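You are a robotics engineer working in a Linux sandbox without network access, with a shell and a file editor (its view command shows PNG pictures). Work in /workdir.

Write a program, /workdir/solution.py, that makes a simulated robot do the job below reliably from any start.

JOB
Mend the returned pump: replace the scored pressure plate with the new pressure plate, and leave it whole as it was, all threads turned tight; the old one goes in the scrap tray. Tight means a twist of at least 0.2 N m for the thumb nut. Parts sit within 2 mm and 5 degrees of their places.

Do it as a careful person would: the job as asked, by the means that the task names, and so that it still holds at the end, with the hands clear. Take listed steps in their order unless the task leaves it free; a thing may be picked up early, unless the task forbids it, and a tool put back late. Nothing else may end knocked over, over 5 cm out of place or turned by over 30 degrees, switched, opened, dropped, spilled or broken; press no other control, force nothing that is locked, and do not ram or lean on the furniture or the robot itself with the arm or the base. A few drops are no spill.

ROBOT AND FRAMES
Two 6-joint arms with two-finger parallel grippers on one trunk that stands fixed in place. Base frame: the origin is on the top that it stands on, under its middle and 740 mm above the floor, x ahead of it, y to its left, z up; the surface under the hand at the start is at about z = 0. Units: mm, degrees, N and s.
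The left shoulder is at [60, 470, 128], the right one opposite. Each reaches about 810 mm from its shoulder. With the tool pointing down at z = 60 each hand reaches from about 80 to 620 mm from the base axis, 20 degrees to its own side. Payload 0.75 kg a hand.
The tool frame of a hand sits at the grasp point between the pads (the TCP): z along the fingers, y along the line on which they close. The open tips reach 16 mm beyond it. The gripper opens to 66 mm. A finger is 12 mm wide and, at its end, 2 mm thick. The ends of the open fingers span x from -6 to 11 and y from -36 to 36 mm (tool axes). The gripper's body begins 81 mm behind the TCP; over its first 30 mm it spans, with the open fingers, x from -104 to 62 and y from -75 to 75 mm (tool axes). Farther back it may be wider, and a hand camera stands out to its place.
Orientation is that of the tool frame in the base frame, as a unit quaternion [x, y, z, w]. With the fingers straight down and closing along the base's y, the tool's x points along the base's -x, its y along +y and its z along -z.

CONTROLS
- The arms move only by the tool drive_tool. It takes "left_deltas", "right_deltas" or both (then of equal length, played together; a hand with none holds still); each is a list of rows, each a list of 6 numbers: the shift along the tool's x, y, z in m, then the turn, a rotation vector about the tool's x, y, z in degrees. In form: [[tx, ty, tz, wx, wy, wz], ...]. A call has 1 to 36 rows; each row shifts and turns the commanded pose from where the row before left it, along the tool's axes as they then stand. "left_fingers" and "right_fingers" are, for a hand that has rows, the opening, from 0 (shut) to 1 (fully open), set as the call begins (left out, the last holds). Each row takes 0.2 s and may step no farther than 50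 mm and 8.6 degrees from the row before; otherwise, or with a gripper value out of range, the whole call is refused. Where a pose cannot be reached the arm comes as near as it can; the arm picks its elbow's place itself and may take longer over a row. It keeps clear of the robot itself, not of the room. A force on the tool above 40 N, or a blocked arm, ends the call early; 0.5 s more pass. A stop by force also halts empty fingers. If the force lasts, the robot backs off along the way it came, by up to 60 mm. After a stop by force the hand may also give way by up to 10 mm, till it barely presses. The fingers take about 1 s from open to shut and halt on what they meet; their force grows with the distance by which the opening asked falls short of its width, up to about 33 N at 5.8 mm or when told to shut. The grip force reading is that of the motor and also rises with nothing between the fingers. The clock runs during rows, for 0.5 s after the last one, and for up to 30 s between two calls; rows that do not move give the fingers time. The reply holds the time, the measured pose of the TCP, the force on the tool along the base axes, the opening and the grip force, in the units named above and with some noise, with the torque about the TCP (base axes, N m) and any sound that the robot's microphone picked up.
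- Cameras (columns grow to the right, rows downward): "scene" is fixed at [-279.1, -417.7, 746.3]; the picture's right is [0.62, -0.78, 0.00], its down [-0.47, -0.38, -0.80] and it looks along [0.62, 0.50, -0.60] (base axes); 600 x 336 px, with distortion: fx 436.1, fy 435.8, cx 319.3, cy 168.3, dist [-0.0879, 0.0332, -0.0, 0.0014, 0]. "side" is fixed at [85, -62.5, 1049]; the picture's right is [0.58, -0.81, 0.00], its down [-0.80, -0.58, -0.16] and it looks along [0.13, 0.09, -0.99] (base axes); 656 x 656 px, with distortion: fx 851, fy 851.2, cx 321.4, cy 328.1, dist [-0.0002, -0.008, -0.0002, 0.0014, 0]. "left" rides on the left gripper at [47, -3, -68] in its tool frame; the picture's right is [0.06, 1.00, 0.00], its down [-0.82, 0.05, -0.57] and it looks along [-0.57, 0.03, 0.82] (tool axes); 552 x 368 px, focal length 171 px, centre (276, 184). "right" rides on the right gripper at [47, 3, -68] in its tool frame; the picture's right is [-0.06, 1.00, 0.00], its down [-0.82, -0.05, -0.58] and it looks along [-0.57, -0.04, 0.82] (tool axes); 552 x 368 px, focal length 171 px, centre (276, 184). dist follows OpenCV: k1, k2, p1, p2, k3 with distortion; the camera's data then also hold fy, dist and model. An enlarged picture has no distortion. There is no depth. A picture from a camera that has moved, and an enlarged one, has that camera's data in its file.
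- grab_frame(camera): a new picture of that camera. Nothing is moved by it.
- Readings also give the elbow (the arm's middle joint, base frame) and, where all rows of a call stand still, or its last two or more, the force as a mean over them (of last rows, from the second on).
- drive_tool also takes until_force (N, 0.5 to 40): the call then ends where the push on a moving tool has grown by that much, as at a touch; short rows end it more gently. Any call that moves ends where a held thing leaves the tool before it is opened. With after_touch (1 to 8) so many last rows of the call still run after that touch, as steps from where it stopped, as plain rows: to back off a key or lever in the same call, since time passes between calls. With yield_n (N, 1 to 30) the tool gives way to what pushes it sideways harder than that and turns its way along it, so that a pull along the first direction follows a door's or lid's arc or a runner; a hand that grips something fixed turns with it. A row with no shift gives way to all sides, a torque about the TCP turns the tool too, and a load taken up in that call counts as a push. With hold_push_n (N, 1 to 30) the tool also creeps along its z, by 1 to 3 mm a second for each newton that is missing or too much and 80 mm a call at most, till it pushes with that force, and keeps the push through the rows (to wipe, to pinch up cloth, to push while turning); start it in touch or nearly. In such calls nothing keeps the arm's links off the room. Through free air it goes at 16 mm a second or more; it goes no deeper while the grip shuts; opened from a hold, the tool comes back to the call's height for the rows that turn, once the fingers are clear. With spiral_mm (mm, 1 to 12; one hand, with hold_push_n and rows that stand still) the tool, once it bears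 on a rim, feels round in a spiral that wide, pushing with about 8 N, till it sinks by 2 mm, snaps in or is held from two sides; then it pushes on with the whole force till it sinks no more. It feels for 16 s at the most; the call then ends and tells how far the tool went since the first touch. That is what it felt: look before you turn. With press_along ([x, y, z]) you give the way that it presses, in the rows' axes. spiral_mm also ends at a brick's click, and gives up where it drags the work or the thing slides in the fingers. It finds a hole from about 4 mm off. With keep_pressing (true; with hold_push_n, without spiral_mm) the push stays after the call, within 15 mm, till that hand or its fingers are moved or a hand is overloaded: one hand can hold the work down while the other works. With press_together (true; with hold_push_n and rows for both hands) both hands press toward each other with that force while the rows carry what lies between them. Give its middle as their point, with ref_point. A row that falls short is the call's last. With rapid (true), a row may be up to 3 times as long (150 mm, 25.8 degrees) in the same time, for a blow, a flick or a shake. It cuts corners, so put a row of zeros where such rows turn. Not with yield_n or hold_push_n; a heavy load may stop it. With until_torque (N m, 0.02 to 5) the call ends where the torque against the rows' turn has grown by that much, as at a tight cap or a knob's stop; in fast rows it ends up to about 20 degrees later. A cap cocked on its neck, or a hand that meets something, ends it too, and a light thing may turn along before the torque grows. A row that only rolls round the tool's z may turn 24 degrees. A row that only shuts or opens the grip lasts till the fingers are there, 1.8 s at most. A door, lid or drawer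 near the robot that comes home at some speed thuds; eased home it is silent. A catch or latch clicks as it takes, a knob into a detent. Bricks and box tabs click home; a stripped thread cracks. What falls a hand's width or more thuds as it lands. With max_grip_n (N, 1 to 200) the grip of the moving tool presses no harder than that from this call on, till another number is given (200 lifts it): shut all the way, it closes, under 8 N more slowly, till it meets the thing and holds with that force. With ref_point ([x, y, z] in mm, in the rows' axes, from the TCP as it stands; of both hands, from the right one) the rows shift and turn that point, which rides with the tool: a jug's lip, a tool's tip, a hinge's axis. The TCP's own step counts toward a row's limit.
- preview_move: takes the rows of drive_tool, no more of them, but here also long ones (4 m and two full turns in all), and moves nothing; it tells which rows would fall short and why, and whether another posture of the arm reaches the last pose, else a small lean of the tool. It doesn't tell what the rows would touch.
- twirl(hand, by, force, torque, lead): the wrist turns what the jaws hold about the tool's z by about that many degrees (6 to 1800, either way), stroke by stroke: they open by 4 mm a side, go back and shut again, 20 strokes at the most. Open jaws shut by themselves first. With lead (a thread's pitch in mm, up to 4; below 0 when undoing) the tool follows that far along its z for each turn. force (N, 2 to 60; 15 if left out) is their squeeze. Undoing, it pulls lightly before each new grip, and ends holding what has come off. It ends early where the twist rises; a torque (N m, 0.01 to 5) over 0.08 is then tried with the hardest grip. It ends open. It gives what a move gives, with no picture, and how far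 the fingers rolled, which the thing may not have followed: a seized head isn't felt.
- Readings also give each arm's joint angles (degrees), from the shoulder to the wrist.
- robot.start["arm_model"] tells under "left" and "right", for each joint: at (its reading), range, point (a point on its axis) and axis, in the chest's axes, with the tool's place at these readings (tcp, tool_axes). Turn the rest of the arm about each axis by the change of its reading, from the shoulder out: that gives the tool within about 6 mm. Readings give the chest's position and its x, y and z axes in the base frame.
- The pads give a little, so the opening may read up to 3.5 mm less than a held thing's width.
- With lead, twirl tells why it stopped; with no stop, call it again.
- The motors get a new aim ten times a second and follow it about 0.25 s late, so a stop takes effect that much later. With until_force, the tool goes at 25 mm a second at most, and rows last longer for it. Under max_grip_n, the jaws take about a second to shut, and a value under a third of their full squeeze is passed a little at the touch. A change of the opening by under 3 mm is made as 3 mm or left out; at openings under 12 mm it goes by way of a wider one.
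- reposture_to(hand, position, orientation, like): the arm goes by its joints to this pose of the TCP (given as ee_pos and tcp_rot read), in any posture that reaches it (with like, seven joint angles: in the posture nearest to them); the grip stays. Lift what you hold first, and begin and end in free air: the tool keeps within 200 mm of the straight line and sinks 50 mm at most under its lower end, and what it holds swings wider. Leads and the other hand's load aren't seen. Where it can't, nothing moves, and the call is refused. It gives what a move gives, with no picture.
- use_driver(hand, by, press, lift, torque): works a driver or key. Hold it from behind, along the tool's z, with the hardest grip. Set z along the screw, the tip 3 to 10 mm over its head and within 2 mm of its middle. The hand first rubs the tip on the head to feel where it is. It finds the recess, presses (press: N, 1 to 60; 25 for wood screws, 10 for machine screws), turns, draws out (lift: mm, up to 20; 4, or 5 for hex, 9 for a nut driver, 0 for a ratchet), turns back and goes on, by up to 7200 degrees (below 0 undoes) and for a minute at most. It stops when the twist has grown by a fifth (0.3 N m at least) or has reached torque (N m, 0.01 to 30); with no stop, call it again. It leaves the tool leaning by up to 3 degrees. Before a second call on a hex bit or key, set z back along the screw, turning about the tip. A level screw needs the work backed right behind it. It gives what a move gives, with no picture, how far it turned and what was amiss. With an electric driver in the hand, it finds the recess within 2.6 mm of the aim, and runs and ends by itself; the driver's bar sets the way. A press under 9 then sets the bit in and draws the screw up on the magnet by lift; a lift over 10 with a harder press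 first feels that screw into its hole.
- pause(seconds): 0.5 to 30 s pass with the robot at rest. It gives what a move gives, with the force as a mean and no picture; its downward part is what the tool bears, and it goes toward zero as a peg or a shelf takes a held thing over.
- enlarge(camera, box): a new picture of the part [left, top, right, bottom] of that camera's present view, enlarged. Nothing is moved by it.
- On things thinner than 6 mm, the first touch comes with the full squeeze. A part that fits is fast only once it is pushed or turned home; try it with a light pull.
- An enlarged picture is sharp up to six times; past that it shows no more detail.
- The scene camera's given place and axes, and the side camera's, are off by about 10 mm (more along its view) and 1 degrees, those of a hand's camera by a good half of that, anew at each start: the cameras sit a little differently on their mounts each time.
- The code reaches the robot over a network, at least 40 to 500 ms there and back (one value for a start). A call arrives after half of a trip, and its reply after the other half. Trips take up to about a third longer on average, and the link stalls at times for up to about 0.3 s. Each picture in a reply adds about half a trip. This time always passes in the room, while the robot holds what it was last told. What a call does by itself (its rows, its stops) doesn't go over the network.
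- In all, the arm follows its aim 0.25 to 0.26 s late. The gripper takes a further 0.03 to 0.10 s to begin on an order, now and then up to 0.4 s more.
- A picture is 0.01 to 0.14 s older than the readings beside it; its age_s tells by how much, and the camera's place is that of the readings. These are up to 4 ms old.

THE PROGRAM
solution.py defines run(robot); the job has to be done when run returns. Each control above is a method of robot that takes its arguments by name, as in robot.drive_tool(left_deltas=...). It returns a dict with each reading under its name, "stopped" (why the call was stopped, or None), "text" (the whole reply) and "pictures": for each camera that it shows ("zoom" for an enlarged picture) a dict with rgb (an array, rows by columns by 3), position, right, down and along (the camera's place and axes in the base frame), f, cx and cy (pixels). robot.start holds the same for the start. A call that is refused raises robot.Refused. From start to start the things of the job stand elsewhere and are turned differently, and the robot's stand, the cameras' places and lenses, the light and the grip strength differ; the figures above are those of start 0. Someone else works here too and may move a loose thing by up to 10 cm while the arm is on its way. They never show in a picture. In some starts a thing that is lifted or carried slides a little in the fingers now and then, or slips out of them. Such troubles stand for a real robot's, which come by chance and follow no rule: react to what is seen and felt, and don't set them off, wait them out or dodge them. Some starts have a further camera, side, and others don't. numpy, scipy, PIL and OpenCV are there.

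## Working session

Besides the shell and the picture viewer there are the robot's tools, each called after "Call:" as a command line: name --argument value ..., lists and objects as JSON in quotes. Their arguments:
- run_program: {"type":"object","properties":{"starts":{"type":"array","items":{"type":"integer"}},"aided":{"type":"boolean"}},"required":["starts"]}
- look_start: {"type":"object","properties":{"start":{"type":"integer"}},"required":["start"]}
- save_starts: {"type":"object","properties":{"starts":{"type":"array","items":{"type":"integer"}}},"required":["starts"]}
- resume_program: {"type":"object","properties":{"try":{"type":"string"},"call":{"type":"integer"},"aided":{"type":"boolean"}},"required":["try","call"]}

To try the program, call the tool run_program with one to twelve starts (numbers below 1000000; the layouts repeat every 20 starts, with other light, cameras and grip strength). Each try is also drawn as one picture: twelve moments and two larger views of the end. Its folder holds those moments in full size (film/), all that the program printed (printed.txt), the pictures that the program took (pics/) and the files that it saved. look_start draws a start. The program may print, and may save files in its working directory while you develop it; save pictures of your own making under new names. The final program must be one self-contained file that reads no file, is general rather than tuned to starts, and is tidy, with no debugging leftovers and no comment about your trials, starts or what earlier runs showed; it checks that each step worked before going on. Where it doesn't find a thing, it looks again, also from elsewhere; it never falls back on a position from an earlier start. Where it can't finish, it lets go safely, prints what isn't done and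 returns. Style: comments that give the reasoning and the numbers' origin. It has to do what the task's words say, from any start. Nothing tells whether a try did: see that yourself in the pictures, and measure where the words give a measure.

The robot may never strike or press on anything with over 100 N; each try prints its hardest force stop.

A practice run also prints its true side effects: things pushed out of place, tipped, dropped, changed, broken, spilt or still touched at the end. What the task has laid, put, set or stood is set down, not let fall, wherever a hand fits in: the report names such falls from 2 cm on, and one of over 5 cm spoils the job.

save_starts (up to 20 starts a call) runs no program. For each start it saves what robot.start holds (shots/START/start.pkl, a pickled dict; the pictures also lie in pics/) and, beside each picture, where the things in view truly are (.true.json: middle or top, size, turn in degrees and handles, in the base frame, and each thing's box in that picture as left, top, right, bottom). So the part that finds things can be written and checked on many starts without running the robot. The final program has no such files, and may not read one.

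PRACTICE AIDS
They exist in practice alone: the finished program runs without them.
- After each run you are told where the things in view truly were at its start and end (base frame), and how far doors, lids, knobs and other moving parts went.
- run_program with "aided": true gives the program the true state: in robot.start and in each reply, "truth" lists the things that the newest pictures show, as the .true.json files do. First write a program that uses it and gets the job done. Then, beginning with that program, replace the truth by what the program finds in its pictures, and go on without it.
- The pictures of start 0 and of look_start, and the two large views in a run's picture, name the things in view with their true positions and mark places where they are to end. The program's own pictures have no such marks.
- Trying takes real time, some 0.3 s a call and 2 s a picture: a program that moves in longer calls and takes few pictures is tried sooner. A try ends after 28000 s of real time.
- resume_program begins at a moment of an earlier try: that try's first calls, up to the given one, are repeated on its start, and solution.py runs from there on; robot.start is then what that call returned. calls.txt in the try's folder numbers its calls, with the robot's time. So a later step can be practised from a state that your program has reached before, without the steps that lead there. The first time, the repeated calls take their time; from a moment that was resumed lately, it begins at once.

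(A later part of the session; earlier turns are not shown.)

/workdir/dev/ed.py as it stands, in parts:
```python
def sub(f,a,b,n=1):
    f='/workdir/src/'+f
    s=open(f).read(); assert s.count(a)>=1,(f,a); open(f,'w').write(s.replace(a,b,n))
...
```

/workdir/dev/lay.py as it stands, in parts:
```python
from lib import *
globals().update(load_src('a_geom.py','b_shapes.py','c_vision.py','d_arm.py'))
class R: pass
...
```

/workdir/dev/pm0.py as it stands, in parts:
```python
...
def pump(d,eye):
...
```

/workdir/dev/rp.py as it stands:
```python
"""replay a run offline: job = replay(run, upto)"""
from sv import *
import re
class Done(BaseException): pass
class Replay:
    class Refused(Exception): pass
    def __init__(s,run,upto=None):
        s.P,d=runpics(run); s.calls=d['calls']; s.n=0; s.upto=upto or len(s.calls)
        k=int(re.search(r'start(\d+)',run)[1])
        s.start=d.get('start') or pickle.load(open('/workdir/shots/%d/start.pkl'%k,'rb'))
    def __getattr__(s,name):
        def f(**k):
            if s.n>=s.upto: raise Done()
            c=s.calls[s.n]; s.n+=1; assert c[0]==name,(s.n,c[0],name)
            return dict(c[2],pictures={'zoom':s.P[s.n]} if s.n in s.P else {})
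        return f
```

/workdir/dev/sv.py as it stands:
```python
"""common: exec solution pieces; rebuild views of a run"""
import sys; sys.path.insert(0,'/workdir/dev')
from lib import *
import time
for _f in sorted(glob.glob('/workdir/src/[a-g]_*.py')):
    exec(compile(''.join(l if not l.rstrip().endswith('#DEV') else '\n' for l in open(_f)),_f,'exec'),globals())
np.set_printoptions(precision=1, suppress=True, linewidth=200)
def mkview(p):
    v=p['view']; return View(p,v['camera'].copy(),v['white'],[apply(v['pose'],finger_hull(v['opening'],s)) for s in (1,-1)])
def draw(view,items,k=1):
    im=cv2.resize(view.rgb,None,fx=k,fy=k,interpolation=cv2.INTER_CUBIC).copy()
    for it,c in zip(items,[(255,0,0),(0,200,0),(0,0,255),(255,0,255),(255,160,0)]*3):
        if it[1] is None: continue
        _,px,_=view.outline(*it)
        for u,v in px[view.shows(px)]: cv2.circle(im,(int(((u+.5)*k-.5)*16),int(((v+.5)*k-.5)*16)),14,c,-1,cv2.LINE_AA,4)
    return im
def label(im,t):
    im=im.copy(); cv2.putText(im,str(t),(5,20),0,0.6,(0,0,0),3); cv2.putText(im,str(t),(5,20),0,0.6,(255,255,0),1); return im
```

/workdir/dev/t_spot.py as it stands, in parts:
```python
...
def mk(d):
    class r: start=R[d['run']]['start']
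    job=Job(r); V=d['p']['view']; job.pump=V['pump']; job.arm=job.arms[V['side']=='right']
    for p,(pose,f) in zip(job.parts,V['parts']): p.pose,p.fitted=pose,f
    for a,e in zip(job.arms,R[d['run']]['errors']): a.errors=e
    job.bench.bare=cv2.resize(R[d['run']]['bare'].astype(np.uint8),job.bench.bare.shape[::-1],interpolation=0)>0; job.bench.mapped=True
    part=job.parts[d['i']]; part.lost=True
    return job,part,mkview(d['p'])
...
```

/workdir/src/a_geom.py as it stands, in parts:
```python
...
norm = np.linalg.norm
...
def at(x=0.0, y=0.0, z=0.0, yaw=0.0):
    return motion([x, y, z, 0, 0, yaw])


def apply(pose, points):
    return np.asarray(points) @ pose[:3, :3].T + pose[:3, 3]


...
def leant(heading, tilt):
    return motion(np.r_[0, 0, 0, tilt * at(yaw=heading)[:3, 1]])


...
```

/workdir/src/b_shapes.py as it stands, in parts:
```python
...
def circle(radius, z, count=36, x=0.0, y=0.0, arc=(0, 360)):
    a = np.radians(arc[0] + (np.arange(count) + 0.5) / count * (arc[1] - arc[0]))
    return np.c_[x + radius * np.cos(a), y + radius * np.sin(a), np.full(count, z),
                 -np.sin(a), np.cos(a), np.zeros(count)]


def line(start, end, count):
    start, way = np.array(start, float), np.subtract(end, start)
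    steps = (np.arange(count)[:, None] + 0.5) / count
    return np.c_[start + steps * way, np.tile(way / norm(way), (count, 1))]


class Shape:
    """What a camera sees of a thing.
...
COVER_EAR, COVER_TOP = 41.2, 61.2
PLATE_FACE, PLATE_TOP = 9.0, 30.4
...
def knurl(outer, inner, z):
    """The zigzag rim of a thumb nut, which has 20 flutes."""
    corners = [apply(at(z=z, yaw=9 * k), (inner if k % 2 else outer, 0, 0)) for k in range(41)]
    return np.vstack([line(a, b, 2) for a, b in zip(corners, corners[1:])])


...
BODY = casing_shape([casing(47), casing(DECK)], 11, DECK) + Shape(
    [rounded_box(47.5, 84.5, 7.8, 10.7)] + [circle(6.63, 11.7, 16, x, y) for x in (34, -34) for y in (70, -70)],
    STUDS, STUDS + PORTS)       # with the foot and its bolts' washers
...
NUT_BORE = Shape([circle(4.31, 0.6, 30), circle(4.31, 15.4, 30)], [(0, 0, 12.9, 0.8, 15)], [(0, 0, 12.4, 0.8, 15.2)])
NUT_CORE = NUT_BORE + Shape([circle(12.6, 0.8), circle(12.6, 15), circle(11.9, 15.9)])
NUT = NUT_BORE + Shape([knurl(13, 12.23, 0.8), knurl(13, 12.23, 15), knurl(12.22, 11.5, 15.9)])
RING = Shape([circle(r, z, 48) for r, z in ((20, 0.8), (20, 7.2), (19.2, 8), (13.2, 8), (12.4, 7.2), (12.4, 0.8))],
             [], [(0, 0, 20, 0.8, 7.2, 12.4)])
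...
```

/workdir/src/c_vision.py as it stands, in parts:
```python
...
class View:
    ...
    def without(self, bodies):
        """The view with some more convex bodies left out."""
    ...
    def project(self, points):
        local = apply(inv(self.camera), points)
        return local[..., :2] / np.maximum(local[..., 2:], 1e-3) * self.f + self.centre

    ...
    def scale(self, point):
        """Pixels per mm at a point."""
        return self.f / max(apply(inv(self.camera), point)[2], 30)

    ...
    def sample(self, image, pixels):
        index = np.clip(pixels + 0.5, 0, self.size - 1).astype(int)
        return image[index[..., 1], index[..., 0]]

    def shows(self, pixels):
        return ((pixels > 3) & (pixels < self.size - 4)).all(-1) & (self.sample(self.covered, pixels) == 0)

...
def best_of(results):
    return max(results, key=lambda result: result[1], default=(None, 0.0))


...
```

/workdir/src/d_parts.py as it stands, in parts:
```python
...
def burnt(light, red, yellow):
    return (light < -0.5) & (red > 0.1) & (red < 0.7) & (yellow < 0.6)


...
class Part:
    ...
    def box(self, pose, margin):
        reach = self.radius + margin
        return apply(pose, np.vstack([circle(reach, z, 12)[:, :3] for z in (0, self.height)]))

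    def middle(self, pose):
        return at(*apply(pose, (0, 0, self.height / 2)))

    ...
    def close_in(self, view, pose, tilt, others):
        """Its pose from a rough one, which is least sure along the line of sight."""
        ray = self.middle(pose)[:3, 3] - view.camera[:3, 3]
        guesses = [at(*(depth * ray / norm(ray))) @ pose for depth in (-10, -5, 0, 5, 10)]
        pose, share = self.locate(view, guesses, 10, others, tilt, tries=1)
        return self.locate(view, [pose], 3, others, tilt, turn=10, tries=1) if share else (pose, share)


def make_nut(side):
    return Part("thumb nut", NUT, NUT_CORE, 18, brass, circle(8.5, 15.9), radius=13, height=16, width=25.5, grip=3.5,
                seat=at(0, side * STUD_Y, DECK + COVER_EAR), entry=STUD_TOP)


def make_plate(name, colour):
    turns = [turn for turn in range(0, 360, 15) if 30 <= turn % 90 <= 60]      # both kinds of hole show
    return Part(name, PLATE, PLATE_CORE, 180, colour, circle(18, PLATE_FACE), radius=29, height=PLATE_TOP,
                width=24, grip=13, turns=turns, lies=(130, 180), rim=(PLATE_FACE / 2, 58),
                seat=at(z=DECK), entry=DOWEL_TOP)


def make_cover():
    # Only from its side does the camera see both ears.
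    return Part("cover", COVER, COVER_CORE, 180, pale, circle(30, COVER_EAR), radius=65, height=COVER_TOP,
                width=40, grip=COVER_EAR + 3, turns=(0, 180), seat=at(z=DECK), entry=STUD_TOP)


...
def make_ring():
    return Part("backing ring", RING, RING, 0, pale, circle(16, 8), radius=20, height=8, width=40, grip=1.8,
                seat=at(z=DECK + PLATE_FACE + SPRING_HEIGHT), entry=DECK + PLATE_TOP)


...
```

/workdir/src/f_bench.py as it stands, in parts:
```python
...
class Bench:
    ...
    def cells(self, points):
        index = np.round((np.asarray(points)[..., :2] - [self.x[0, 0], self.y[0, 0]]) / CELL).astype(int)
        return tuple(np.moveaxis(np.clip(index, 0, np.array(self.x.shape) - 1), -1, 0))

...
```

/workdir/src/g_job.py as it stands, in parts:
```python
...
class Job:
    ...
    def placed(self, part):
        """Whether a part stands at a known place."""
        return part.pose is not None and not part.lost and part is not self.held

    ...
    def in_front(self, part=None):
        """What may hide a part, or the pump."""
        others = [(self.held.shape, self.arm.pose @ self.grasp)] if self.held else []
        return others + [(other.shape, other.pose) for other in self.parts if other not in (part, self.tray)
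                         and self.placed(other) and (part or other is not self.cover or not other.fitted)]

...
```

```bash
cd /workdir; sed -n 331,644p src/g_job.py; cat src/z_dev.py src/x_drop.py
```

```text
    def need_grip(self):
        if not self.gripping():
            raise Trouble("the %s is not in the fingers" % self.held.name)

    def measure(self):
        """See how the held part lies now: it can slide and swing between the pads."""
        arm, part = self.arm, self.held
        self.need_grip()
        view = arm.look(part.box(DOWN @ self.grasp, 8), tool=DOWN)
        found = []
        for slips, swings in (((-2, 0, 2, 4, 6), (-8, 0, 8)), (range(0, 15, 2), range(-32, 33, 8))):
            guesses = [DOWN @ at(z=10) @ motion((0, 0, slip, 0, swing, 0)) @ at(z=-10) @ self.grasp
                       for slip in slips for swing in swings]
            found.append(part.locate(view, guesses, 6, tilt=3, turn=40, tries=4))
            if found[-1][1] > SURE:
                break
        pose, share = best_of(found)
        dlog('measure', part.name, view.n, round(share, 2), arm.opening, share and gap(DOWN @ self.grasp, pose), share and vector(DOWN @ pose @ DOWN), share and dtruth(self, part, arm.pose @ DOWN @ pose))  #DEV
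        if share > SEEN:
            self.grasp = DOWN @ pose

    def holding_at(self, pose, rise=0.0):
        """The tool's pose that puts the held part at a pose, or above it."""
        return at(z=rise) @ pose @ inv(self.grasp)

    def let_go(self):
        arm, part = self.arm, self.held
        part.pose = arm.pose @ self.grasp
        arm.fingers(self.opening - 2)
        self.held = None
        arm.go(arm.pose @ at(z=-part.overhang(part.pose) - 18), 6)

    def set_down(self, place):
        """Lower the held part from just over a place till it stands, and let go."""
        arm = self.arm
        for _ in range(2):      # it touches too early if it has slid meanwhile
            before = self.grasp
            self.measure()
            place = place @ at(yaw=yaw_of(inv(before) @ self.grasp))
            arm.settle(self.holding_at(place, 18), 3, height=3)
            arm.go(self.holding_at(place, 4), 6)
            if arm.lower(self.holding_at(place, -5)) < 10:
                return self.let_go()
        self.bench.bare &= self.bench.distance(*place[:2, 3]) > self.held.radius
        raise Trouble("something lies under the %s" % self.held.name)

    def best_lie(self):
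        """How to turn the held part for putting it down: upright, or as far toward that as the hand can lean."""
        hanging = DOWN @ self.grasp
        if tilt_of(hanging) > 165:
            return leant(heading_of(hanging), 180 - tilt_of(hanging)) @ hanging
        return leant(heading_of(hanging), -min(tilt_of(hanging), LEAN)) @ hanging

    def park(self, arms):
        """Put the held part on a free place near the pump that all these arms reach."""
        part, bench, lie = self.held, self.bench, self.best_lie()
        bench.furnish(self.posts())
        spans = {arm: bench.distance(*arm.shoulder[:2, 3]) for arm in self.arms}
        room = part.radius + (40 if tilt_of(DOWN @ self.grasp) < 12 else 130)      # a leaning hand needs more
        cost = bench.distance(*self.pump[:2, 3]) / 10 + np.maximum(room - bench.room, 0)
        for arm, span in spans.items():
            if arm in arms:
                cost += 1e4 * (span > REACH - 10) + np.maximum(abs(span - 360) - 100, 0) / 5
            else:
                cost += 20 * (span < REACH + part.radius + 40)     # leave room for handing over
        cost += 1e4 * (bench.room < part.radius + 12)
        lies, choices = [part.laid(at(yaw=yaw) @ lie) for yaw in range(0, 360, 30)], []
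        for index in np.argsort(cost[::3, ::3], axis=None)[:80]:
            x, y, price = (grid[::3, ::3].flat[index] for grid in (bench.x, bench.y, cost))
            place = self.handiest([at(x, y) @ lie for lie in lies])
            choices.append((place, -price - self.awkwardness(self.holding_at(place), self.opening)))
        place, worth = best_of(choices)
        dlog('park', part.name, vector(place), round(tilt_of(place)), worth)  #DEV
        if worth < -1e4:
            raise Trouble("there is no room to put the %s down" % part.name)
        self.travel(self.holding_at(place, 22))
        self.set_down(place)
        # Let go on an edge, it rocks to the nearest way of lying.
        tilt = tilt_of(part.pose)
        rock = min((0, 180, *part.lies), key=lambda rest: abs(rest - tilt)) - tilt
        part.pose = part.laid(leant(heading_of(part.pose), rock) @ part.pose, *part.middle(part.pose)[:2, 3], part.lowest(part.pose))

    def scrap(self):
        """Stand the held part in the middle of the tray."""
        part, tray = self.held, self.tray
        for _ in range(4):
            expected = tray.pose
            self.bench.furnish(self.posts())
            place = self.handiest([at(*expected[:2, 3], TRAY_FLOOR, yaw) for yaw in range(0, 360, 15)])
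            self.travel(self.holding_at(place, 100))
            if not self.check(tray):
                self.seek(tray)
            elif apart(tray.pose, expected) < 10:
                break
        place[:2, 3] = tray.pose[:2, 3]
        self.arm.go(self.holding_at(place, 22), 12)
        self.set_down(place)
        self.arm.go(self.holding_at(place, 100), 16)
        if not (self.check(part) and self.check(tray) and apart(part.pose, tray.pose) < 45):
            raise Trouble("the %s is not in the tray" % part.name)

    # -- putting together

    def home(self):
        """Where the held part goes on the pump."""
        part, seat = self.held, self.seat(self.held)
        if part in self.nuts:       # at the top of the thread, with the wrist wound back
            return seat @ at(z=THREAD, yaw=self.arm.bearing(seat) + ROLL_LIMIT - 15 - yaw_of(self.holding_at(seat) @ DOWN))
        self.bench.furnish(self.posts())
        return self.handiest([seat @ at(yaw=turn) for turn in range(0, 360, {self.cover: 360, self.new: 180}.get(part, 30))])

    def line_up(self):
        """Hold the part just over its entry; gives its place and the entry's height over that."""
        arm = self.arm
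        for _ in range(4):
            place = self.home()
            entry = self.held.entry - place[2, 3]
            self.travel(self.holding_at(place, entry + 14))
            for rise, within, height in ((5, 1.5, 2), (2, 0.4, 1)):
                self.need_sight()
                self.measure()
                goal = self.holding_at(place, entry + rise)
                if arm.solve(goal) is None or norm(gap(arm.pose, goal)[3:]) > 20:
                    break
                arm.settle(goal, within, self.grasp[:3, 3], height)
            else:
                return place, entry
        raise Trouble("the %s keeps turning in the fingers" % self.held.name)

    def insert(self):
        """Lower the held part to its place on the pump, unless it proves to be upside down."""
        arm, part = self.arm, self.held
        for _ in range(4):
            place, entry = self.line_up()
            if part in self.nuts:
                left = arm.lower(self.holding_at(place, -5))
                if 2 < left < 6.3:
                    return True
                if left <= 2:       # its thread takes from one face only
                    arm.go(self.holding_at(place, entry + 8), 5)
                    self.grasp = self.grasp @ at(z=part.height) @ DOWN
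                    return False
            elif part is not self.spring:
                if arm.lower(self.holding_at(place, -2)) < 3.3:
                    return True
            elif arm.lower(self.holding_at(place, 1.5)) < 1:
                # The spring has over 2 mm of play round the boss, and a hand that presses wanders.
                self.sight()
                arm.settle(self.holding_at(place, 1), 0.4, self.grasp[:3, 3])
                return True
            arm.go(self.holding_at(place, entry + 8), 5)
        raise Trouble("the %s does not go home" % part.name)

    def sits(self, part):
        """Whether a part is seen on its seat, well within the 2 mm and 5 degrees allowed."""
        self.sight()
        part.fitted = False
        if self.check(part, (-3, 0, 3, 6)):
            miss = inv(self.seat(part)) @ part.pose
            askew = abs(wrap(yaw_of(miss), 180)) if part.period == 180 else 0
            dlog('sits', part.name, vector(miss))  #DEV
            part.fitted = norm(miss[:3, 3]) < 1.4 and max(tilt_of(miss), askew) < 3.5
        return part.fitted

    def refit(self):
        """Fit the held part to the pump; tells whether it was the right way up for that."""
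        part = self.held
        if not self.insert():
            return False
        if part in self.nuts:
            self.start_nut(part)
            self.run_down(part)
            self.tighten(part)
            self.held, self.grasp = part, inv(self.arm.pose) @ self.seat(part)
        self.let_go()
        if not self.sits(part):
            raise Trouble("the %s does not sit right" % part.name)
        return True

    # -- the nuts

    def regrip(self, nut, roll):
        """Roll the wrist back and centre on a nut on its stud; gives its height over its seat."""
        arm = self.arm
        arm.fingers(nut.width + 8)
        arm.go(at(z=19) @ arm.pose, 9)      # open fingers would sweep too near the cover's boss
        arm.roll(roll, nut.width + 8)
        arm.go(at(z=1) @ nut.grasp(nut.pose, yaw_of(arm.pose @ DOWN)), 7)
        if not (self.check(nut) and self.on_pump(nut)):
            raise Trouble("a nut is not on its stud")
        nut.pose = at(*nut.pose[:3, 3])
        arm.settle(nut.grasp(nut.pose, yaw_of(arm.pose @ DOWN)), 0.9, height=1.3)
        return nut.pose[2, 3] - nut.seat[2, 3]

    def turn(self, nut, roll, **options):
        stopped = self.arm.roll(roll, 0, **options)
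        dlog('turn', stopped, self.arm.joints[5], self.arm.opening, self.arm.force)  #DEV
        if not self.gripping():
            raise Trouble("the fingers missed the nut")
        return stopped

    def unscrew(self, nut):
        """Turn a nut, a whole roll of the wrist at a time, till it follows a light pull."""
        arm, rise = self.arm, nut.pose[2, 3] - nut.seat[2, 3]
        for _ in range(12):
            self.turn(nut, ROLL_LIMIT)
            if rise + PITCH > THREAD - 0.5:
                before, sag = arm.pose, arm.sag
                arm.go(at(z=7) @ before, 4)
                dlog('pull', rise, arm.pose[2, 3] - before[2, 3], arm.force)  #DEV
                if arm.pose[2, 3] - before[2, 3] > 3.5:
                    nut.pose = arm.pose @ inv(before) @ nut.pose
                    return
                arm.relax(sag)
            rise = self.regrip(nut, -ROLL_LIMIT)
        raise Trouble("a nut does not come off")

    def start_nut(self, nut):
        """Turn a nut that was set on its stud under a light push, so that the thread takes."""
        arm = self.arm
        nut.pose, self.held, sag = at(z=THREAD) @ self.seat(nut), None, arm.sag
        arm.go(at(z=-1.5) @ arm.pose, 4)
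        if not self.turn(nut, -ROLL_LIMIT, pace=15, until_torque=SNUG):
            arm.relax(sag)

    def run_down(self, nut):
        """Turn a nut down till it is snug, which must be on its seat and not in a crossed thread."""
        rise = self.regrip(nut, ROLL_LIMIT)
        for _ in range(12):
            snug = self.turn(nut, -ROLL_LIMIT, pace=21 if rise > 2 * PITCH else 10, until_torque=SNUG)
            rise = self.regrip(nut, ROLL_LIMIT)
            if snug and rise < 1.5:
                return
        raise Trouble("a nut does not run down its stud")

    def tighten(self, nut):
        """Turn a snug nut in small steps; the pads slip before the thread can come to harm."""
        arm, most = self.arm, 0.0
        for _ in range(4):
            arm.roll(arm.joints[5] - 8, nut.width + 9)
            friction, peak = max(0.02, arm.mean_twist(6)), 0.0
            self.turn(nut, arm.joints[5] - 1)
            for _ in range(22):     # slipping pads catch anew on each flute, every 18 degrees
                arm.drive([arm.aim - [0, 0, 0, 0, 0, 2]])
                twist = arm.mean_twist(2) - friction
                if twist > 0.2:
                    twist = arm.mean_twist(6) - friction
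                peak = max(peak, twist)
                dlog('tighten', arm.aim[5] - arm.joints[5], arm.opening, friction, twist)  #DEV
                if twist > TIGHT or peak > max(TIGHT_ENOUGH, twist + 0.05):
                    break
            most = max(most, peak)
            if most > TIGHT_ENOUGH:
                return arm.drive([np.r_[arm.aim[:5], arm.joints[5]]])
            self.regrip(nut, ROLL_LIMIT)
        raise Trouble("a nut took only %.2f N m" % most)

    # -- the whole

    def bring(self, part, target):
        """Carry a part to the bench, the tray or its seat; by way of the bench to change hands or to right it."""
        for _ in range(8):
            if target == "tray" and not self.placed(self.tray):
                self.seek(self.tray)
            toward = {"bench": None, "tray": self.tray.pose, "pump": self.seat(part)}[target]
            if not self.held:
                self.take(part, toward)
            if target == "bench":
                return self.park([self.arm])
            if tilt_of(DOWN @ self.grasp) > 12:
                self.park([self.arm])
            elif self.arm_for(toward) is not self.arm:
                self.park(self.arms)
            elif target == "tray":
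                return self.scrap()
            elif self.refit():
                return
        raise Trouble("the %s does not get to the %s" % (part.name, target))

    def recover(self):
        """After trouble, note whether the part is still held and get clear."""
        arm = self.arm
        if self.held and not self.gripping():
            self.held.pose, self.held.lost = arm.pose @ self.grasp, True
            self.held = None
        if not self.held:
            arm.fingers(max(arm.opening + 10, 36))
        arm.go(at(z=25) @ arm.pose, 5)

    def persist(self, step, *details):
        for attempts_left in range(4, -1, -1):
            try:
                return step(*details)
            except (Trouble, self.robot.Refused):
                dlog('TROUBLE', _tb.format_exc()[-500:])  #DEV
                if not attempts_left:
                    raise
                self.recover()

    def plan(self):
        outer = self.nuts + [self.cover, self.ring, self.spring]
        return ([(part, "bench") for part in outer] + [(self.old, "tray"), (self.new, "pump")]
                + [(part, "pump") for part in outer[::-1]])


def run(robot):
    job = Job(robot)
    job.survey()
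    for part, target in job.plan():
        dlog('=====', part.name, target)  #DEV
        job.persist(job.bring, part, target)
    job.retire()
    print("The pump is mended.")


# ================= development only
import pickle as _pk, time as _time, traceback as _tb, os as _os
np.set_printoptions(precision=1, suppress=True, linewidth=200)
cv2.setNumThreads(1)
_LOG = []
_N = [0, 0.0]
def dlog(*a):
    if _LOG: print('[%d %.0f]' % tuple(_N), *[round(float(x), 2) if isinstance(x, float) else x for x in a], file=_LOG[0], flush=True)
class _Proxy:
    def __init__(s, r): s._r = r; s.start = r.start; s.Refused = r.Refused; s.calls = []; s.truth = r.start.get('truth')
    def __getattr__(s, n):
        f = getattr(s._r, n)
        def g(**k):
            try: r = f(**k)
            except Exception as e:
                dlog('REFUSED', n, e); raise
            _N[0] += 1; _N[1] = r.get('t', _N[1])
            for p in r['pictures'].values(): p['n'] = _N[0]
            if r.get('truth'): s.truth = r['truth']
            s.calls.append((n, k, {a: b for a, b in r.items() if a != 'pictures'}))
            extra = [l for l in r['text'].split('\n') if not l.startswith(('t:', 'left_', 'right_', 'chest', 'left joints', 'right joints', 'taken', 'stop')) and 'of its own' not in l]
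            if extra or r['stopped']: dlog('  >>', n, {a: b for a, b in k.items() if 'deltas' not in a}, r['stopped'], extra)
            return r
        return g
_run, _vinit = run, View.__init__
_VIEWS = {}
def _vi(s, picture, *a):
    _vinit(s, picture, *a); s.n = picture.get('n', 0)
View.__init__ = _vi
_look = Arm.look
def _lk(s, *a, **k):
    v = _look(s, *a, **k); _VIEWS[v.n] = dict(camera=v.camera.copy(), pose=s.pose, opening=s.opening, joints=s.joints, mount=s.mount, white=s.white, side=s.side)
    if _JOB: j = _JOB[0]; _VIEWS[v.n].update(pump=j.pump, parts=[(p.pose, p.fitted) for p in j.parts], held=j.held and j.parts.index(j.held), grasp=j.grasp)
    return v
Arm.look = _lk
_JOB = []; _jinit = Job.__init__
def _ji(s, r): _jinit(s, r); _JOB[:] = [s]
Job.__init__ = _ji
_settle = Arm.settle
def _st(s, goal, within, point=(0, 0, TIP), *a, **k):
    n = _N[0]; e0 = gap(s.pose @ at(*point), goal @ at(*point)); r = _settle(s, goal, within, point, *a, **k)
    dlog('  settle', within, r, _N[0] - n, e0[:3], '->', gap(s.pose @ at(*point), goal @ at(*point))); return r
Arm.settle = _st
def dtruth(job, part, pose):
    if not job.robot.truth or pose is None: return ''
    c = [t for t in job.robot.start['truth'] if t['name'] == 'pump cover']
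    if not c: return ''
    p = apply(inv(job.pump) @ pose, (0, 0, part.height / 2))
    w = part.name.split(); ts = [t for t in job.robot.truth if w[0] in t['name'] and w[-1] in t['name'] and 'centre' in t]
    if not ts: return 'T:none'
    d = [p - np.array(t['centre']) + [*c[0]['centre'][:2], 0] for t in ts]; i = int(np.argmin(norm(d, axis=1)))
    return 'T:%s z%.0f y%.0f t%.0f' % (d[i], ts[i]['centre'][2], ts[i]['yaw'], ts[i]['tilt'])
def dmap(job, name='map.png'):
    b = job.bench; b.furnish(job.posts())
    im = np.dstack([b.bare * 120, np.clip(b.tight * 2, 0, 255), np.clip(b.tight, 0, 255)]).astype(np.uint8)[::-1, ::-1]
    cv2.imwrite(name, cv2.resize(im, None, fx=2, fy=2, interpolation=cv2.INTER_NEAREST))
def run(robot):
    _LOG.append(open('log.txt', 'w')); p = _Proxy(robot); t = _time.time()
    try: _run(p)
    except BaseException:
        dlog(_tb.format_exc()); print(_tb.format_exc()[-300:])
    finally:
        _pk.dump(dict(calls=p.calls, views=_VIEWS, start=p.start), open('calls.pkl', 'wb')); dlog('real', _time.time() - t, 'cpu', _time.process_time())


# ---- development only: staged drops
_DROP = dict(armed=False, rng=None, p=0.6)
_play, _bring = Arm.play, Job.persist
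def _persist(s, step, *a):
    if _DROP['rng'] is None: _DROP['rng'] = np.random.default_rng(int(abs(s.robot.start['left_ee_pos'][0] * 10 + s.robot.start['left_wrist_force'][2] * 1000) + 7 * int(s.robot.start['pictures']['left']['rgb'].sum())))
    _DROP['armed'] = bool(a) and _DROP['rng'].random() < _DROP['p']
    return _bring(s, step, *a)
Job.persist = _persist
def _pl(s, path, **o):
    job, rng = _JOB[0] if _JOB else None, _DROP['rng']
    if not (job and job.held and _DROP['armed'] and len(path) > 16 and not o): return _play(s, path, **o)
    poses = [s.pose_at(j) for j in path]
    if apart(poses[0], poses[-1]) < 30: return _play(s, path, **o)
    _DROP['armed'] = False
    over = [i for i, p in enumerate(poses) if apart(p, job.pump) < 75 and i > 1]
    high = [i for i, p in enumerate(poses) if apart(p, job.pump) > 95 and p[2, 3] > 110 + job.held.grip]
    mode = 'over' if over and (rng.random() < 0.6 or not high) else 'high' if high else 'any'
    k = int(rng.choice(dict(over=over, high=high, any=list(range(3, len(path) - 2)))[mode]))
    _play(s, path[:k] + [path[k]] * 2)
    if mode == 'high' and job.held is not job.cover:
        away = np.degrees(np.arctan2(*(s.pose[:2, 3] - job.pump[:2, 3])[::-1]))
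        g = frame((leant(away, rng.uniform(20, 45)) @ s.pose)[:3, :3], s.pose[:3, 3])
        if s.solve(g, margin=10) is not None and job.bench.clears(apply(g, hand_points(50))): s.go(g)
    dlog('STAGED', mode, job.held.name, (inv(job.pump) @ s.pose @ job.grasp)[:3, 3], round(tilt_of(s.pose @ DOWN)))
    s.fingers(job.width + 12); s.fingers(10)
    raise Trouble('staged drop')
Arm.play = _pl
```

```bash
cd /workdir/dev; ls; cat ed.py; cat t_spot.py; cat v_spot.py; cat sm.py; cat lg.sh
```

```text
__pycache__
drops.py
ed.py
lay.py
lg.sh
lib.py
m1.png
m2.png
m3.png
m_in.py
m_in2.py
m_in3.py
mkdata.py
mkspot.py
pl.pkl
pm0.py
rp.py
sd.py
sm.py
spot.pkl
spot_out.pkl
spr.pkl
st.py
sv.py
t1.py
t2.py
t3.pkl
t3.py
t4.py
t5.py
t6.py
t7.py
t_col.py
t_loc.py
t_pl.py
t_pl.txt
t_sp.py
t_spot.py
t_spr.py
t_spr2.py
t_spr3.py
t_spr4.py
t_spr5.py
t_spr6.py
t_spr7.py
util.py
v_spot.py
vis0.py
def sub(f,a,b,n=1):
    f='/workdir/src/'+f
    s=open(f).read(); assert s.count(a)>=1,(f,a); open(f,'w').write(s.replace(a,b,n))
def cut(f,a,b,new):
    """replace from a up to (not including) b"""
    f='/workdir/src/'+f
    s=open(f).read(); i=s.index(a); j=s.index(b,i) if b else len(s); open(f,'w').write(s[:i]+new+s[j:])
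import os; os.environ['OMP_NUM_THREADS']=os.environ['OPENBLAS_NUM_THREADS']='1'
from sv import *
import re
from multiprocessing import Pool
cv2.setNumThreads(1)
R,D=pickle.load(open(os.environ.get('SP','spot.pkl'),'rb'))
def mk(d):
    class r: start=R[d['run']]['start']
    job=Job(r); V=d['p']['view']; job.pump=V['pump']; job.arm=job.arms[V['side']=='right']
    for p,(pose,f) in zip(job.parts,V['parts']): p.pose,p.fitted=pose,f
    for a,e in zip(job.arms,R[d['run']]['errors']): a.errors=e
    job.bench.bare=cv2.resize(R[d['run']]['bare'].astype(np.uint8),job.bench.bare.shape[::-1],interpolation=0)>0; job.bench.mapped=True
    part=job.parts[d['i']]; part.lost=True
    return job,part,mkview(d['p'])
def one(d):
    job,part,v=mk(d); t=time.time(); pose,share=job.spot(part,v,True)
    vis=d['T'] is not None and v.shows(v.project(d['T']+circle(part.radius*.6,0,12)[:,:3])).mean()
    e=norm(part.middle(pose)[:3,3]-d['T']) if share and d['T'] is not None else 999
    tl=tilt_of(pose) if share else 0; dt=0 if d['T'] is None else abs(tl-d['tilt'])
    if part.period!=180 and d['T'] is not None: dt=min(dt,abs(180-tl-d['tilt']))
    return dict(id=d['id'],name=part.name,share=share,e=e,dt=dt,tl=tl,tilt=d['tilt'],vis=vis,t=time.time()-t,pose=pose,z=None if d['T'] is None else d['T'][2])
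if __name__=='__main__':
    S=[d for d in D if re.match(sys.argv[1] if len(sys.argv)>1 else '',d['id'])]
    O=Pool(os.cpu_count()).map(one,S,1); pickle.dump(O,open('spot_out.pkl','wb')); last=None; ok=bad=0
    for o in O:
        k=(o['id'].split(':')[0],o['name'].split()[-1],o['z'] and round(o['z']),o['tilt'])
        good=o['e']<12 and o['dt']<12; ok+=good and o['share']>SEEN; bad+=not good and o['share']>SEEN
        if o['z'] is None and o['share']<SEEN: continue
        if k!=last: print('\n%s %s z%s t%s:'%k,end=' '); last=k
        print(('%d'%(o['share']*100) if good else '-' if o['vis']<.6 and o['share']<SEEN else '[%s %s%d e%d t%d]'%(o['id'].split(':')[1],'FALSE ' if o['share']>SEEN else '',o['share']*100,o['e'],o['tl'])),end=' ')
    print('\nok',ok,'false',bad,'time',np.mean([o['t'] for o in O]))
from t_spot import *
O={o['id']:o for o in pickle.load(open('spot_out.pkl','rb'))}; ims=[]
for k in sys.argv[1:]:
    d=[d for d in D if d['id']==k][0]; job,part,v=mk(d); im=draw(v,[(part.shape,O[k]['pose'])])
    if d['T'] is not None: u=v.project(d['T']); cv2.drawMarker(im,(int(u[0]),int(u[1])),(0,255,0),0,10)
    ims.append(label(im,k))
mont(ims,3)
import sys,glob,re
for f in sorted([g for a in sys.argv[1:] for g in glob.glob('/workdir/runs/%s/log.txt'%(a+'*' if len(a)==3 else a))],key=lambda f:(f[14:17],int(re.search(r'start(\d+)',f)[1]))):
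    L=open(f).read().split('\n'); st=''; last=''; out=[]; tq=[]; nf=0
    for i,l in enumerate(L):
        m=re.match(r'\[(\d+) \d+\] (.*)',l)
        if m: last=m[1]
        if '=====' in l: st=l.split('===== ')[1]
        if 'settle' in l and 'False' in l: nf+=1
        if 'tighten' in l and m and 'tighten' not in L[i+1]: tq.append(max(float(x.split()[-1]) for x in L[max(0,i-3):i+1] if 'tighten' in x))
        if re.search(r'Trouble:|Refused:|Error',l): out.append('  %s %s: %s'%(last,st,re.sub(r'.*?(Trouble|Refused): |\(the readings.*|; the commanded.*','',l)[:110]))
        elif '>>' in l and 'torque grew' not in l and not l.endswith('[]'): out.append('  %s %s: %s'%(last,st,l[l.rindex("['"):][:110] if "['" in l else l[-110:]))
        elif m and re.search(r'\] (check|measure) ',l):
            g=re.search(r'(check|measure) ([a-z ]+) \d+ ([\d.]+) (?:[\d.]+ )?(\[.*?\])?',l)
            v=[float(x) for x in g[4][1:-1].split()] if g[4] else [0]*6
            if float(g[3])<0.5 or (g[1]=='measure' and (max(map(abs,v[:3]))>2 or (max(map(abs,v[3:5]))>4))): out.append('  %s %s: %s %s %s %s %s'%(last,st,g[1],g[2],g[3],v,l[l.rindex('] z')+2:] if '] z' in l else ''))
        elif m and re.search(r'\] sight 0\.([0-4]|5[0-5])',l): out.append('  %s %s: %s'%(last,st,m[2][:10]))
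    print(f.split('/')[3],'calls',last,'unsettled',nf,'torque',tq); print('\n'.join(out[:14]+['  ...%d more'%(len(out)-14)]*(len(out)>14)),end='\n' if out else '')
#!/bin/bash
# lg.sh run from to [width]
awk -v a=$2 -v b=$3 '/^\[[0-9]+ [0-9]+\]/{n=substr($1,2)+0; if(n>=a&&n<=b) print; next} /Trouble:|Refused:/{if(n>=a&&n<=b) print}' /workdir/runs/$1/log.txt | grep -v TROUBLE | sed -e 's/  */ /g' -e 's/\[ /[/g' -e 's/ \]/]/g' -e 's/\([0-9]\)\. /\1 /g' -e 's/\.0\b//g' -e 's/-0 /0 /g' -e 's/^\[\([0-9]*\) [0-9]*\]/\1/' | cut -c1-${4:-150}
```

```bash
cd /workdir; grep -h -A1 "out of reach\|would meet" runs/016_start26/log.txt | cut -c1-420 | head -12; cat dev/mkspot.py
```

```text
[339 682]   >> drive_tool {} None ["left hand out of reach, approached as far as the arm can: row 1 (row 1: the arm would meet the robot's body; short by 5.0 mm and 1.0 degrees)"]
[340 682]   >> drive_tool {} None ["left hand out of reach, approached as far as the arm can: row 1 (row 1: the arm would meet the robot's body; short by 4.0 mm and 1.0 degrees)"]
[341 683]   >> drive_tool {} None ["left hand out of reach, approached as far as the arm can: row 1 (row 1: the arm would meet the robot's body; short by 5.0 mm and 1.0 degrees)"]
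[342 684]   >> drive_tool {} None ["left hand out of reach, approached as far as the arm can: row 1 (row 1: the arm would meet the robot's body; short by 4.0 mm and 1.0 degrees)"]
[343 685]   >> drive_tool {} None ["left hand out of reach, approached as far as the arm can: row 1 (row 1: the arm would meet the robot's body; short by 4.0 mm and 1.0 degrees)"]
[344 686]   >> drive_tool {} None ["left hand out of reach, approached as far as the arm can: row 1 (row 1: the arm would meet the robot's body; short by 5.0 mm and 1.0 degrees)"]
[345 687]   >> drive_tool {} None ["left hand out of reach, approached as far as the arm can: row 1 (row 1: the arm would meet the robot's body; short by 5.0 mm and 1.0 degrees)"]
[346 688]   >> drive_tool {} None ["left hand out of reach, approached as far as the arm can: row 1 (row 1: the arm would meet the robot's body; short by 4.0 mm and 1.0 degrees)"]
[347 688]   >> drive_tool {} None ["left hand out of reach, approached as far as the arm can: row 1 (row 1: the arm would meet the robot's body; short by 4.0 mm and 1.0 degrees)"]
[348 689]   >> drive_tool {} None ["left hand out of reach, approached as far as the arm can: row 1 (row 1: the arm would meet the robot's body; short by 4.0 mm and 1.0 degrees)"]
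[349 690]   >> drive_tool {} None ["left hand out of reach, approached as far as the arm can: row 1 (row 1: the arm would meet the robot's body; short by 3.0 mm and 1.0 degrees)"]
[349 690]   settle 0.7 False 14 [-0.3  0.7 -4.2] -> [-0.8  1.7 -3.8  0.5  0.3 -0.4]
from rp import *
from multiprocessing import Pool
cv2.setNumThreads(1)
def one(run):
    r=Replay(run); job=Job(r); job.survey(); L=open('/workdir/runs/%s/log.txt'%run).read(); out=[]; seen={}
    c=[t for t in r.start['truth'] if t['name']=='pump cover'][0]['centre']
    for name,n in re.findall(r'\] spot ([a-z ]+) (\d+) ',L):
        n=int(n)
        if n<45 or name=='pump': continue
        p=r.P[n]; V=p['view']; w=name.split()
        ts=[t for t in p['truth'] or [] if w[0] in t['name'] and w[-1] in t['name'] and 'centre' in t and t['centre'][2]>-50]
        idx=[i for i,q in enumerate(job.parts) if q.name==name]
        W=[apply(job.pump,np.array(t['centre'])-[c[0],c[1],0]) for t in ts]
        if len(idx)==2:
            k=int(len(re.findall('===== thumb nut',L[:L.index(' spot %s %d '%(name,n))]))); i=idx[[0,1,1,0][k-1]]; o=V['parts'][sum(idx)-i][0]
            keep=[j for j in range(len(ts)) if norm(W[j][:2]-o[:2,3])>8]; ts=[ts[j] for j in keep]; W=[W[j] for j in keep]
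        else: i=idx[0]
        key=(i,tuple(np.round(W[0]/10)) if ts else None); seen[key]=seen.get(key,0)+1
        if seen[key]<=(7 if ts else 2): out.append(dict(id='%s:%d'%(run[9:],n),p=p,i=i,T=W[0] if ts else None,tilt=ts[0]['tilt'] if ts else None,run=run))
    return run,dict(start=r.start,bare=job.bench.bare,errors=[a.errors for a in job.arms]),out
if __name__=='__main__':
    runs=[os.path.basename(r) for a in sys.argv[2:] for r in sorted(glob.glob('/workdir/runs/%s*'%a))]
    R=Pool(4).map(one,runs); pickle.dump(({a:b for a,b,c in R},[x for a,b,c in R for x in c]),open(sys.argv[1],'wb')); print(sum(len(c) for a,b,c in R))
```

```bash
cd /workdir; cp -r src src_016; cd dev; cat > e1.py <<'EOF'
from ed import *
sub('d_parts.py','(red > 0.1) & (red < 0.7)','(red > 0.04) & (red < 0.7)')
sub('d_parts.py','circle(8.5, 15.9), radius=13','circle(8.5, 8), radius=13')
sub('d_parts.py','circle(18, PLATE_FACE), radius=29','circle(18, 4.5), radius=29')
sub('d_parts.py','circle(30, COVER_EAR), radius=65','circle(30, 20), radius=65')
sub('d_parts.py','circle(16, 8), radius=20','circle(16, 4), radius=20')
sub('b_shapes.py','''NUT = NUT_BORE + Shape([knurl(13, 12.23, 0.8), knurl(13, 12.23, 15), knurl(12.22, 11.5, 15.9)])''',
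'''NUT = NUT_BORE + Shape([knurl(13, 12.23, 0.8), knurl(13, 12.23, 15), knurl(12.22, 11.5, 15.9)]
                       + [line(*apply(at(yaw=yaw), [(13, 0, 1), (13, 0, 15)]), 5) for yaw in range(0, 360, 18)])''')
EOF
python3 e1.py; cd ..; ./mk.sh; cat dev/sv.py | head -30; cd dev; time python3 t_spot.py
```

```text
"""common: exec solution pieces; rebuild views of a run"""
import sys; sys.path.insert(0,'/workdir/dev')
from lib import *
import time
for _f in sorted(glob.glob('/workdir/src/[a-g]_*.py')):
    exec(compile(''.join(l if not l.rstrip().endswith('#DEV') else '\n' for l in open(_f)),_f,'exec'),globals())
np.set_printoptions(precision=1, suppress=True, linewidth=200)
def mkview(p):
    v=p['view']; return View(p,v['camera'].copy(),v['white'],[apply(v['pose'],finger_hull(v['opening'],s)) for s in (1,-1)])
def draw(view,items,k=1):
    im=cv2.resize(view.rgb,None,fx=k,fy=k,interpolation=cv2.INTER_CUBIC).copy()
    for it,c in zip(items,[(255,0,0),(0,200,0),(0,0,255),(255,0,255),(255,160,0)]*3):
        if it[1] is None: continue
        _,px,_=view.outline(*it)
        for u,v in px[view.shows(px)]: cv2.circle(im,(int(((u+.5)*k-.5)*16),int(((v+.5)*k-.5)*16)),14,c,-1,cv2.LINE_AA,4)
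    return im
def label(im,t):
    im=im.copy(); cv2.putText(im,str(t),(5,20),0,0.6,(0,0,0),3); cv2.putText(im,str(t),(5,20),0,0.6,(255,255,0),1); return im

26 nut z22 t23: 63 70 
26 nut z8 t0: 70 69 
26 ring z4 t180: [317 FALSE 75 e317 t32] 
26 ring zNone tNone: [320 FALSE 54 e999 t25] 
26 ring z4 t180: 76 67 
28 nut z13 t90: [178 FALSE 62 e22 t87] - [185 0 e999 t0] [189 0 e999 t0] [192 FALSE 64 e18 t90] 57 62 
30 spring z7 t180: 94 88 
30 plate zNone tNone: [290 FALSE 78 e999 t0] 
30 plate z15 t0: 76 
30 plate z18 t131: - - [346 21 e407 t0] 64 68 56 52 
32 nut z8 t180: 66 71 
32 nut z8 t0: [126 0 e999 t0] 68 64 
32 ring z4 t0: 69 70 
32 spring z7 t180: 97 87 98 86 
32 plate z15 t0: 82 80 74 84 
32 ring z4 t0: 70 68 
32 cover z31 t180: [685 FALSE 63 e90 t88] [687 FALSE 58 e131 t96] [695 36 e149 t1] [698 FALSE 47 e124 t77] [702 FALSE 47 e25 t32] [705 FALSE 45 e10 t95] [710 FALSE 54 e225 t96] 
34 nut z8 t0: 62 71 63 63 
34 ring z4 t180: 65 54 
34 spring z82 t0: 90 84 
34 plate z85 t10: 70 [366 0 e999 t0] 70 [372 0 e999 t0] 68 [378 0 e999 t0] 71 
34 plate zNone tNone: [409 FALSE 72 e999 t37] 
34 plate z15 t0: 88 77 
34 spring z7 t0: [543 0 e999 t0] 91 84 
34 ring z93 t180: [616 FALSE 59 e0 t23] 51 [622 FALSE 77 e309 t35] 52 
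34 cover z39 t90: [675 33 e21 t1] 70 64 
35 nut z8 t180: 69 66 68 66 
35 nut z123 t0: 65 71 
35 nut z120 t90: [314 0 e999 t0] [318 0 e999 t0] [321 0 e999 t0] [325 0 e999 t0] [328 0 e999 t0] [332 0 e999 t0] - 
38 nut z8 t180: 67 69 
38 ring z83 t49: 68 79 
38 spring z7 t180: 81 90 
38 plate z15 t0: 85 78 84 77 
38 ring z93 t0: [490 FALSE 60 e1 t21] 72 
38 cover z31 t0: 65 69 
38 nut z13 t90: [607 FALSE 59 e30 t88] [610 39 e9 t1] [614 41 e12 t2] 68 63 63 
38 nut z8 t180: 72 65 
38 nut z8 t0: - [936 FALSE 49 e190 t85] - - 71 66 
45 nut z8 t0: 67 68 
45 cover z39 t90: [224 FALSE 52 e137 t87] - [231 FALSE 51 e280 t43] [235 FALSE 57 e257 t97] - [242 FALSE 48 e164 t99] - 
ok 79 false 21 time 4.642210969026538
real	5m26.112s
user	10m35.793s
sys	0m4.932s
```

```bash
cd /workdir/dev; python3 v_spot.py 26:317 30:290 34:409 34:622 28:178 35:314 34:366 34:543 32:126
```

```text
(no output)
```

View /workdir/dev/m1.png

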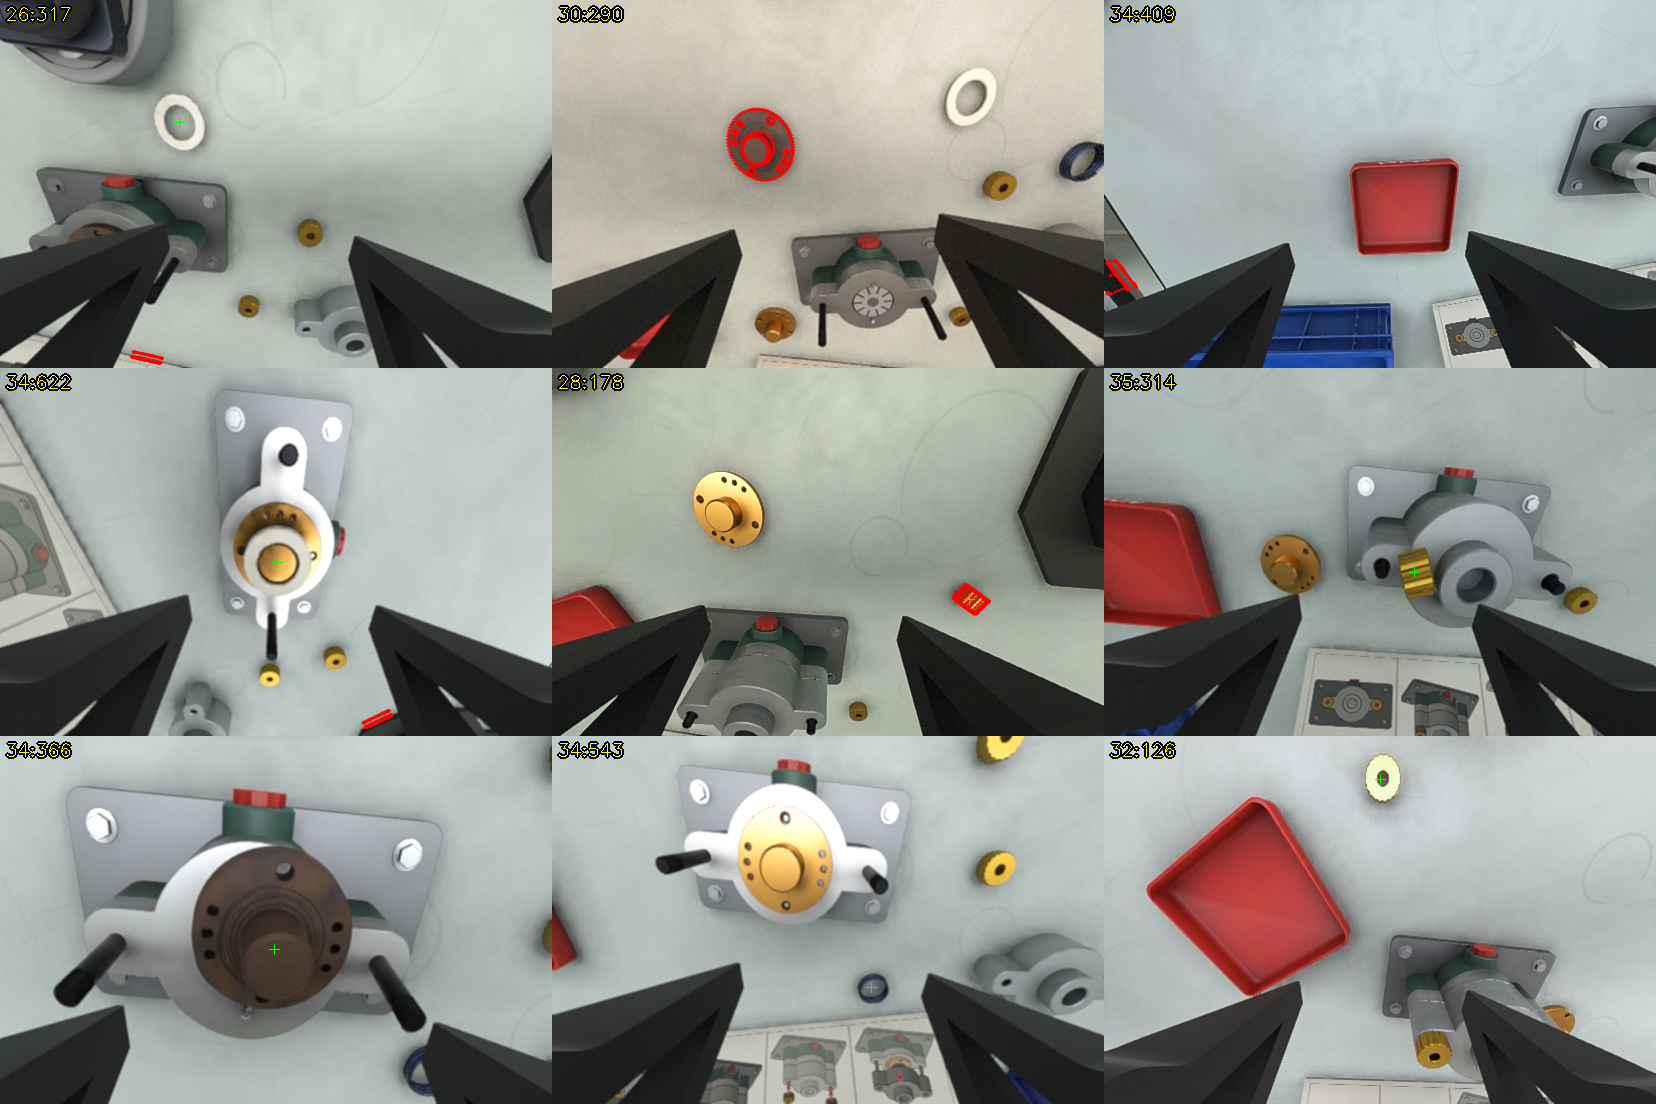

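```bash
cd /workdir/dev; cat > dbg.py <<'EOF'
from t_spot import *
for k in sys.argv[1:]:
    d=[d for d in D if d['id']==k][0]; job,part,v=mk(d); T=d['T']
    out=norm(T[:2]-job.pump[:2,3]); rings=T+circle(part.radius+25,0)[:,:3]
    v2=v.without([o.box(o.pose,-3) for o in job.parts if o is not part and o.colour is part.colour and job.placed(o)])
    px=v.project(T+circle(part.face[0,0],0,24)[:,:3])
    marks=v2.rough&ndimage.binary_dilation(part.colour(*v2.tints))&(v2.covered==0)
    c=v.project(T); r=int(part.radius*v.scale(T)*1.2); u,w=c.astype(int)
    print(k,part.name,T,'tilt',d['tilt'],'out',round(out),'surr',job.bench.bare[job.bench.cells(rings)].mean(),'shows',v2.shows(px).mean(),'col',v.sample(part.colour(*v.tints),px).mean(),[np.median(v.sample(t,px)).round(2) for t in v.tints],'marks',marks[max(0,w-r):w+r,max(0,u-r):u+r].sum())
    others=job.in_front(part)+[(BODY,job.pump)]
    best=best_of([part.close_in(v2,at(*T)@leant(h,d['tilt'] if d['tilt']<170 else 0)@at(z=-part.height/2),8,others) for h in (range(0,360,30) if 5<d['tilt']<170 else [0])])
    print('   from truth',best[1],best[1] and part.middle(best[0])[:3,3]-T)
EOF
python3 dbg.py 26:317 34:366 34:543 32:126 35:314 28:185 28:189 38:610
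```

```text
26:317 backing ring [91.9 50.7  4. ] tilt 180 out 106 surr 0.7777777777777778 shows 1.0 col 1.0 [np.float64(0.15), np.float64(0.05), np.float64(0.03)] marks 2381
   from truth 0.6872789273490583 [ 1.1 -2.1 -5.9]
34:366 scored plate [312.1 177.8  85. ] tilt 10 out 12 surr 1.0 shows 1.0 col 1.0 [np.float64(-1.21), np.float64(0.21), np.float64(0.1)] marks 5983
   from truth 0.736052039202101 [-0.4 -0.2  0.2]
34:543 plate spring [442.  254.2   7. ] tilt 0 out 149 surr 0.8888888888888888 shows 1.0 col 0.7083333333333334 [np.float64(-1.18), np.float64(-0.12), np.float64(-0.22)] marks 353
   from truth 0.0 0.0
32:126 thumb nut [ 96.6 -42.8   8. ] tilt 0 out 192 surr 1.0 shows 1.0 col 0.4583333333333333 [np.float64(0.07), np.float64(-0.0), np.float64(0.14)] marks 513
   from truth 0.0 0.0
35:314 thumb nut [213.3 127.5 120. ] tilt 90 out 33 surr 1.0 shows 1.0 col 0.875 [np.float64(-0.8), np.float64(0.24), np.float64(0.89)] marks 1247
   from truth 0.5927260729059156 [0.1 0.  2.8]
28:185 thumb nut [179.4 363.8  13. ] tilt 90 out 220 surr 1.0 shows 1.0 col 0.8333333333333334 [np.float64(-0.7), np.float64(0.25), np.float64(0.92)] marks 1092
   from truth 0.6292282516796603 [ 0.  -4.   5.3]
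28:189 thumb nut [179.4 363.8  13. ] tilt 90 out 220 surr 1.0 shows 0.6666666666666666 col 1.0 [np.float64(-0.9), np.float64(0.24), np.float64(0.85)] marks 592
   from truth 0.6926491702761844 [-0.7  2.   0.2]
38:610 thumb nut [154.1 213.6  13. ] tilt 90 out 158 surr 1.0 shows 1.0 col 0.7083333333333334 [np.float64(-0.34), np.float64(0.12), np.float64(0.52)] marks 670
   from truth 0.5894574106432218 [ 0.4 -1.7  5.4]
```

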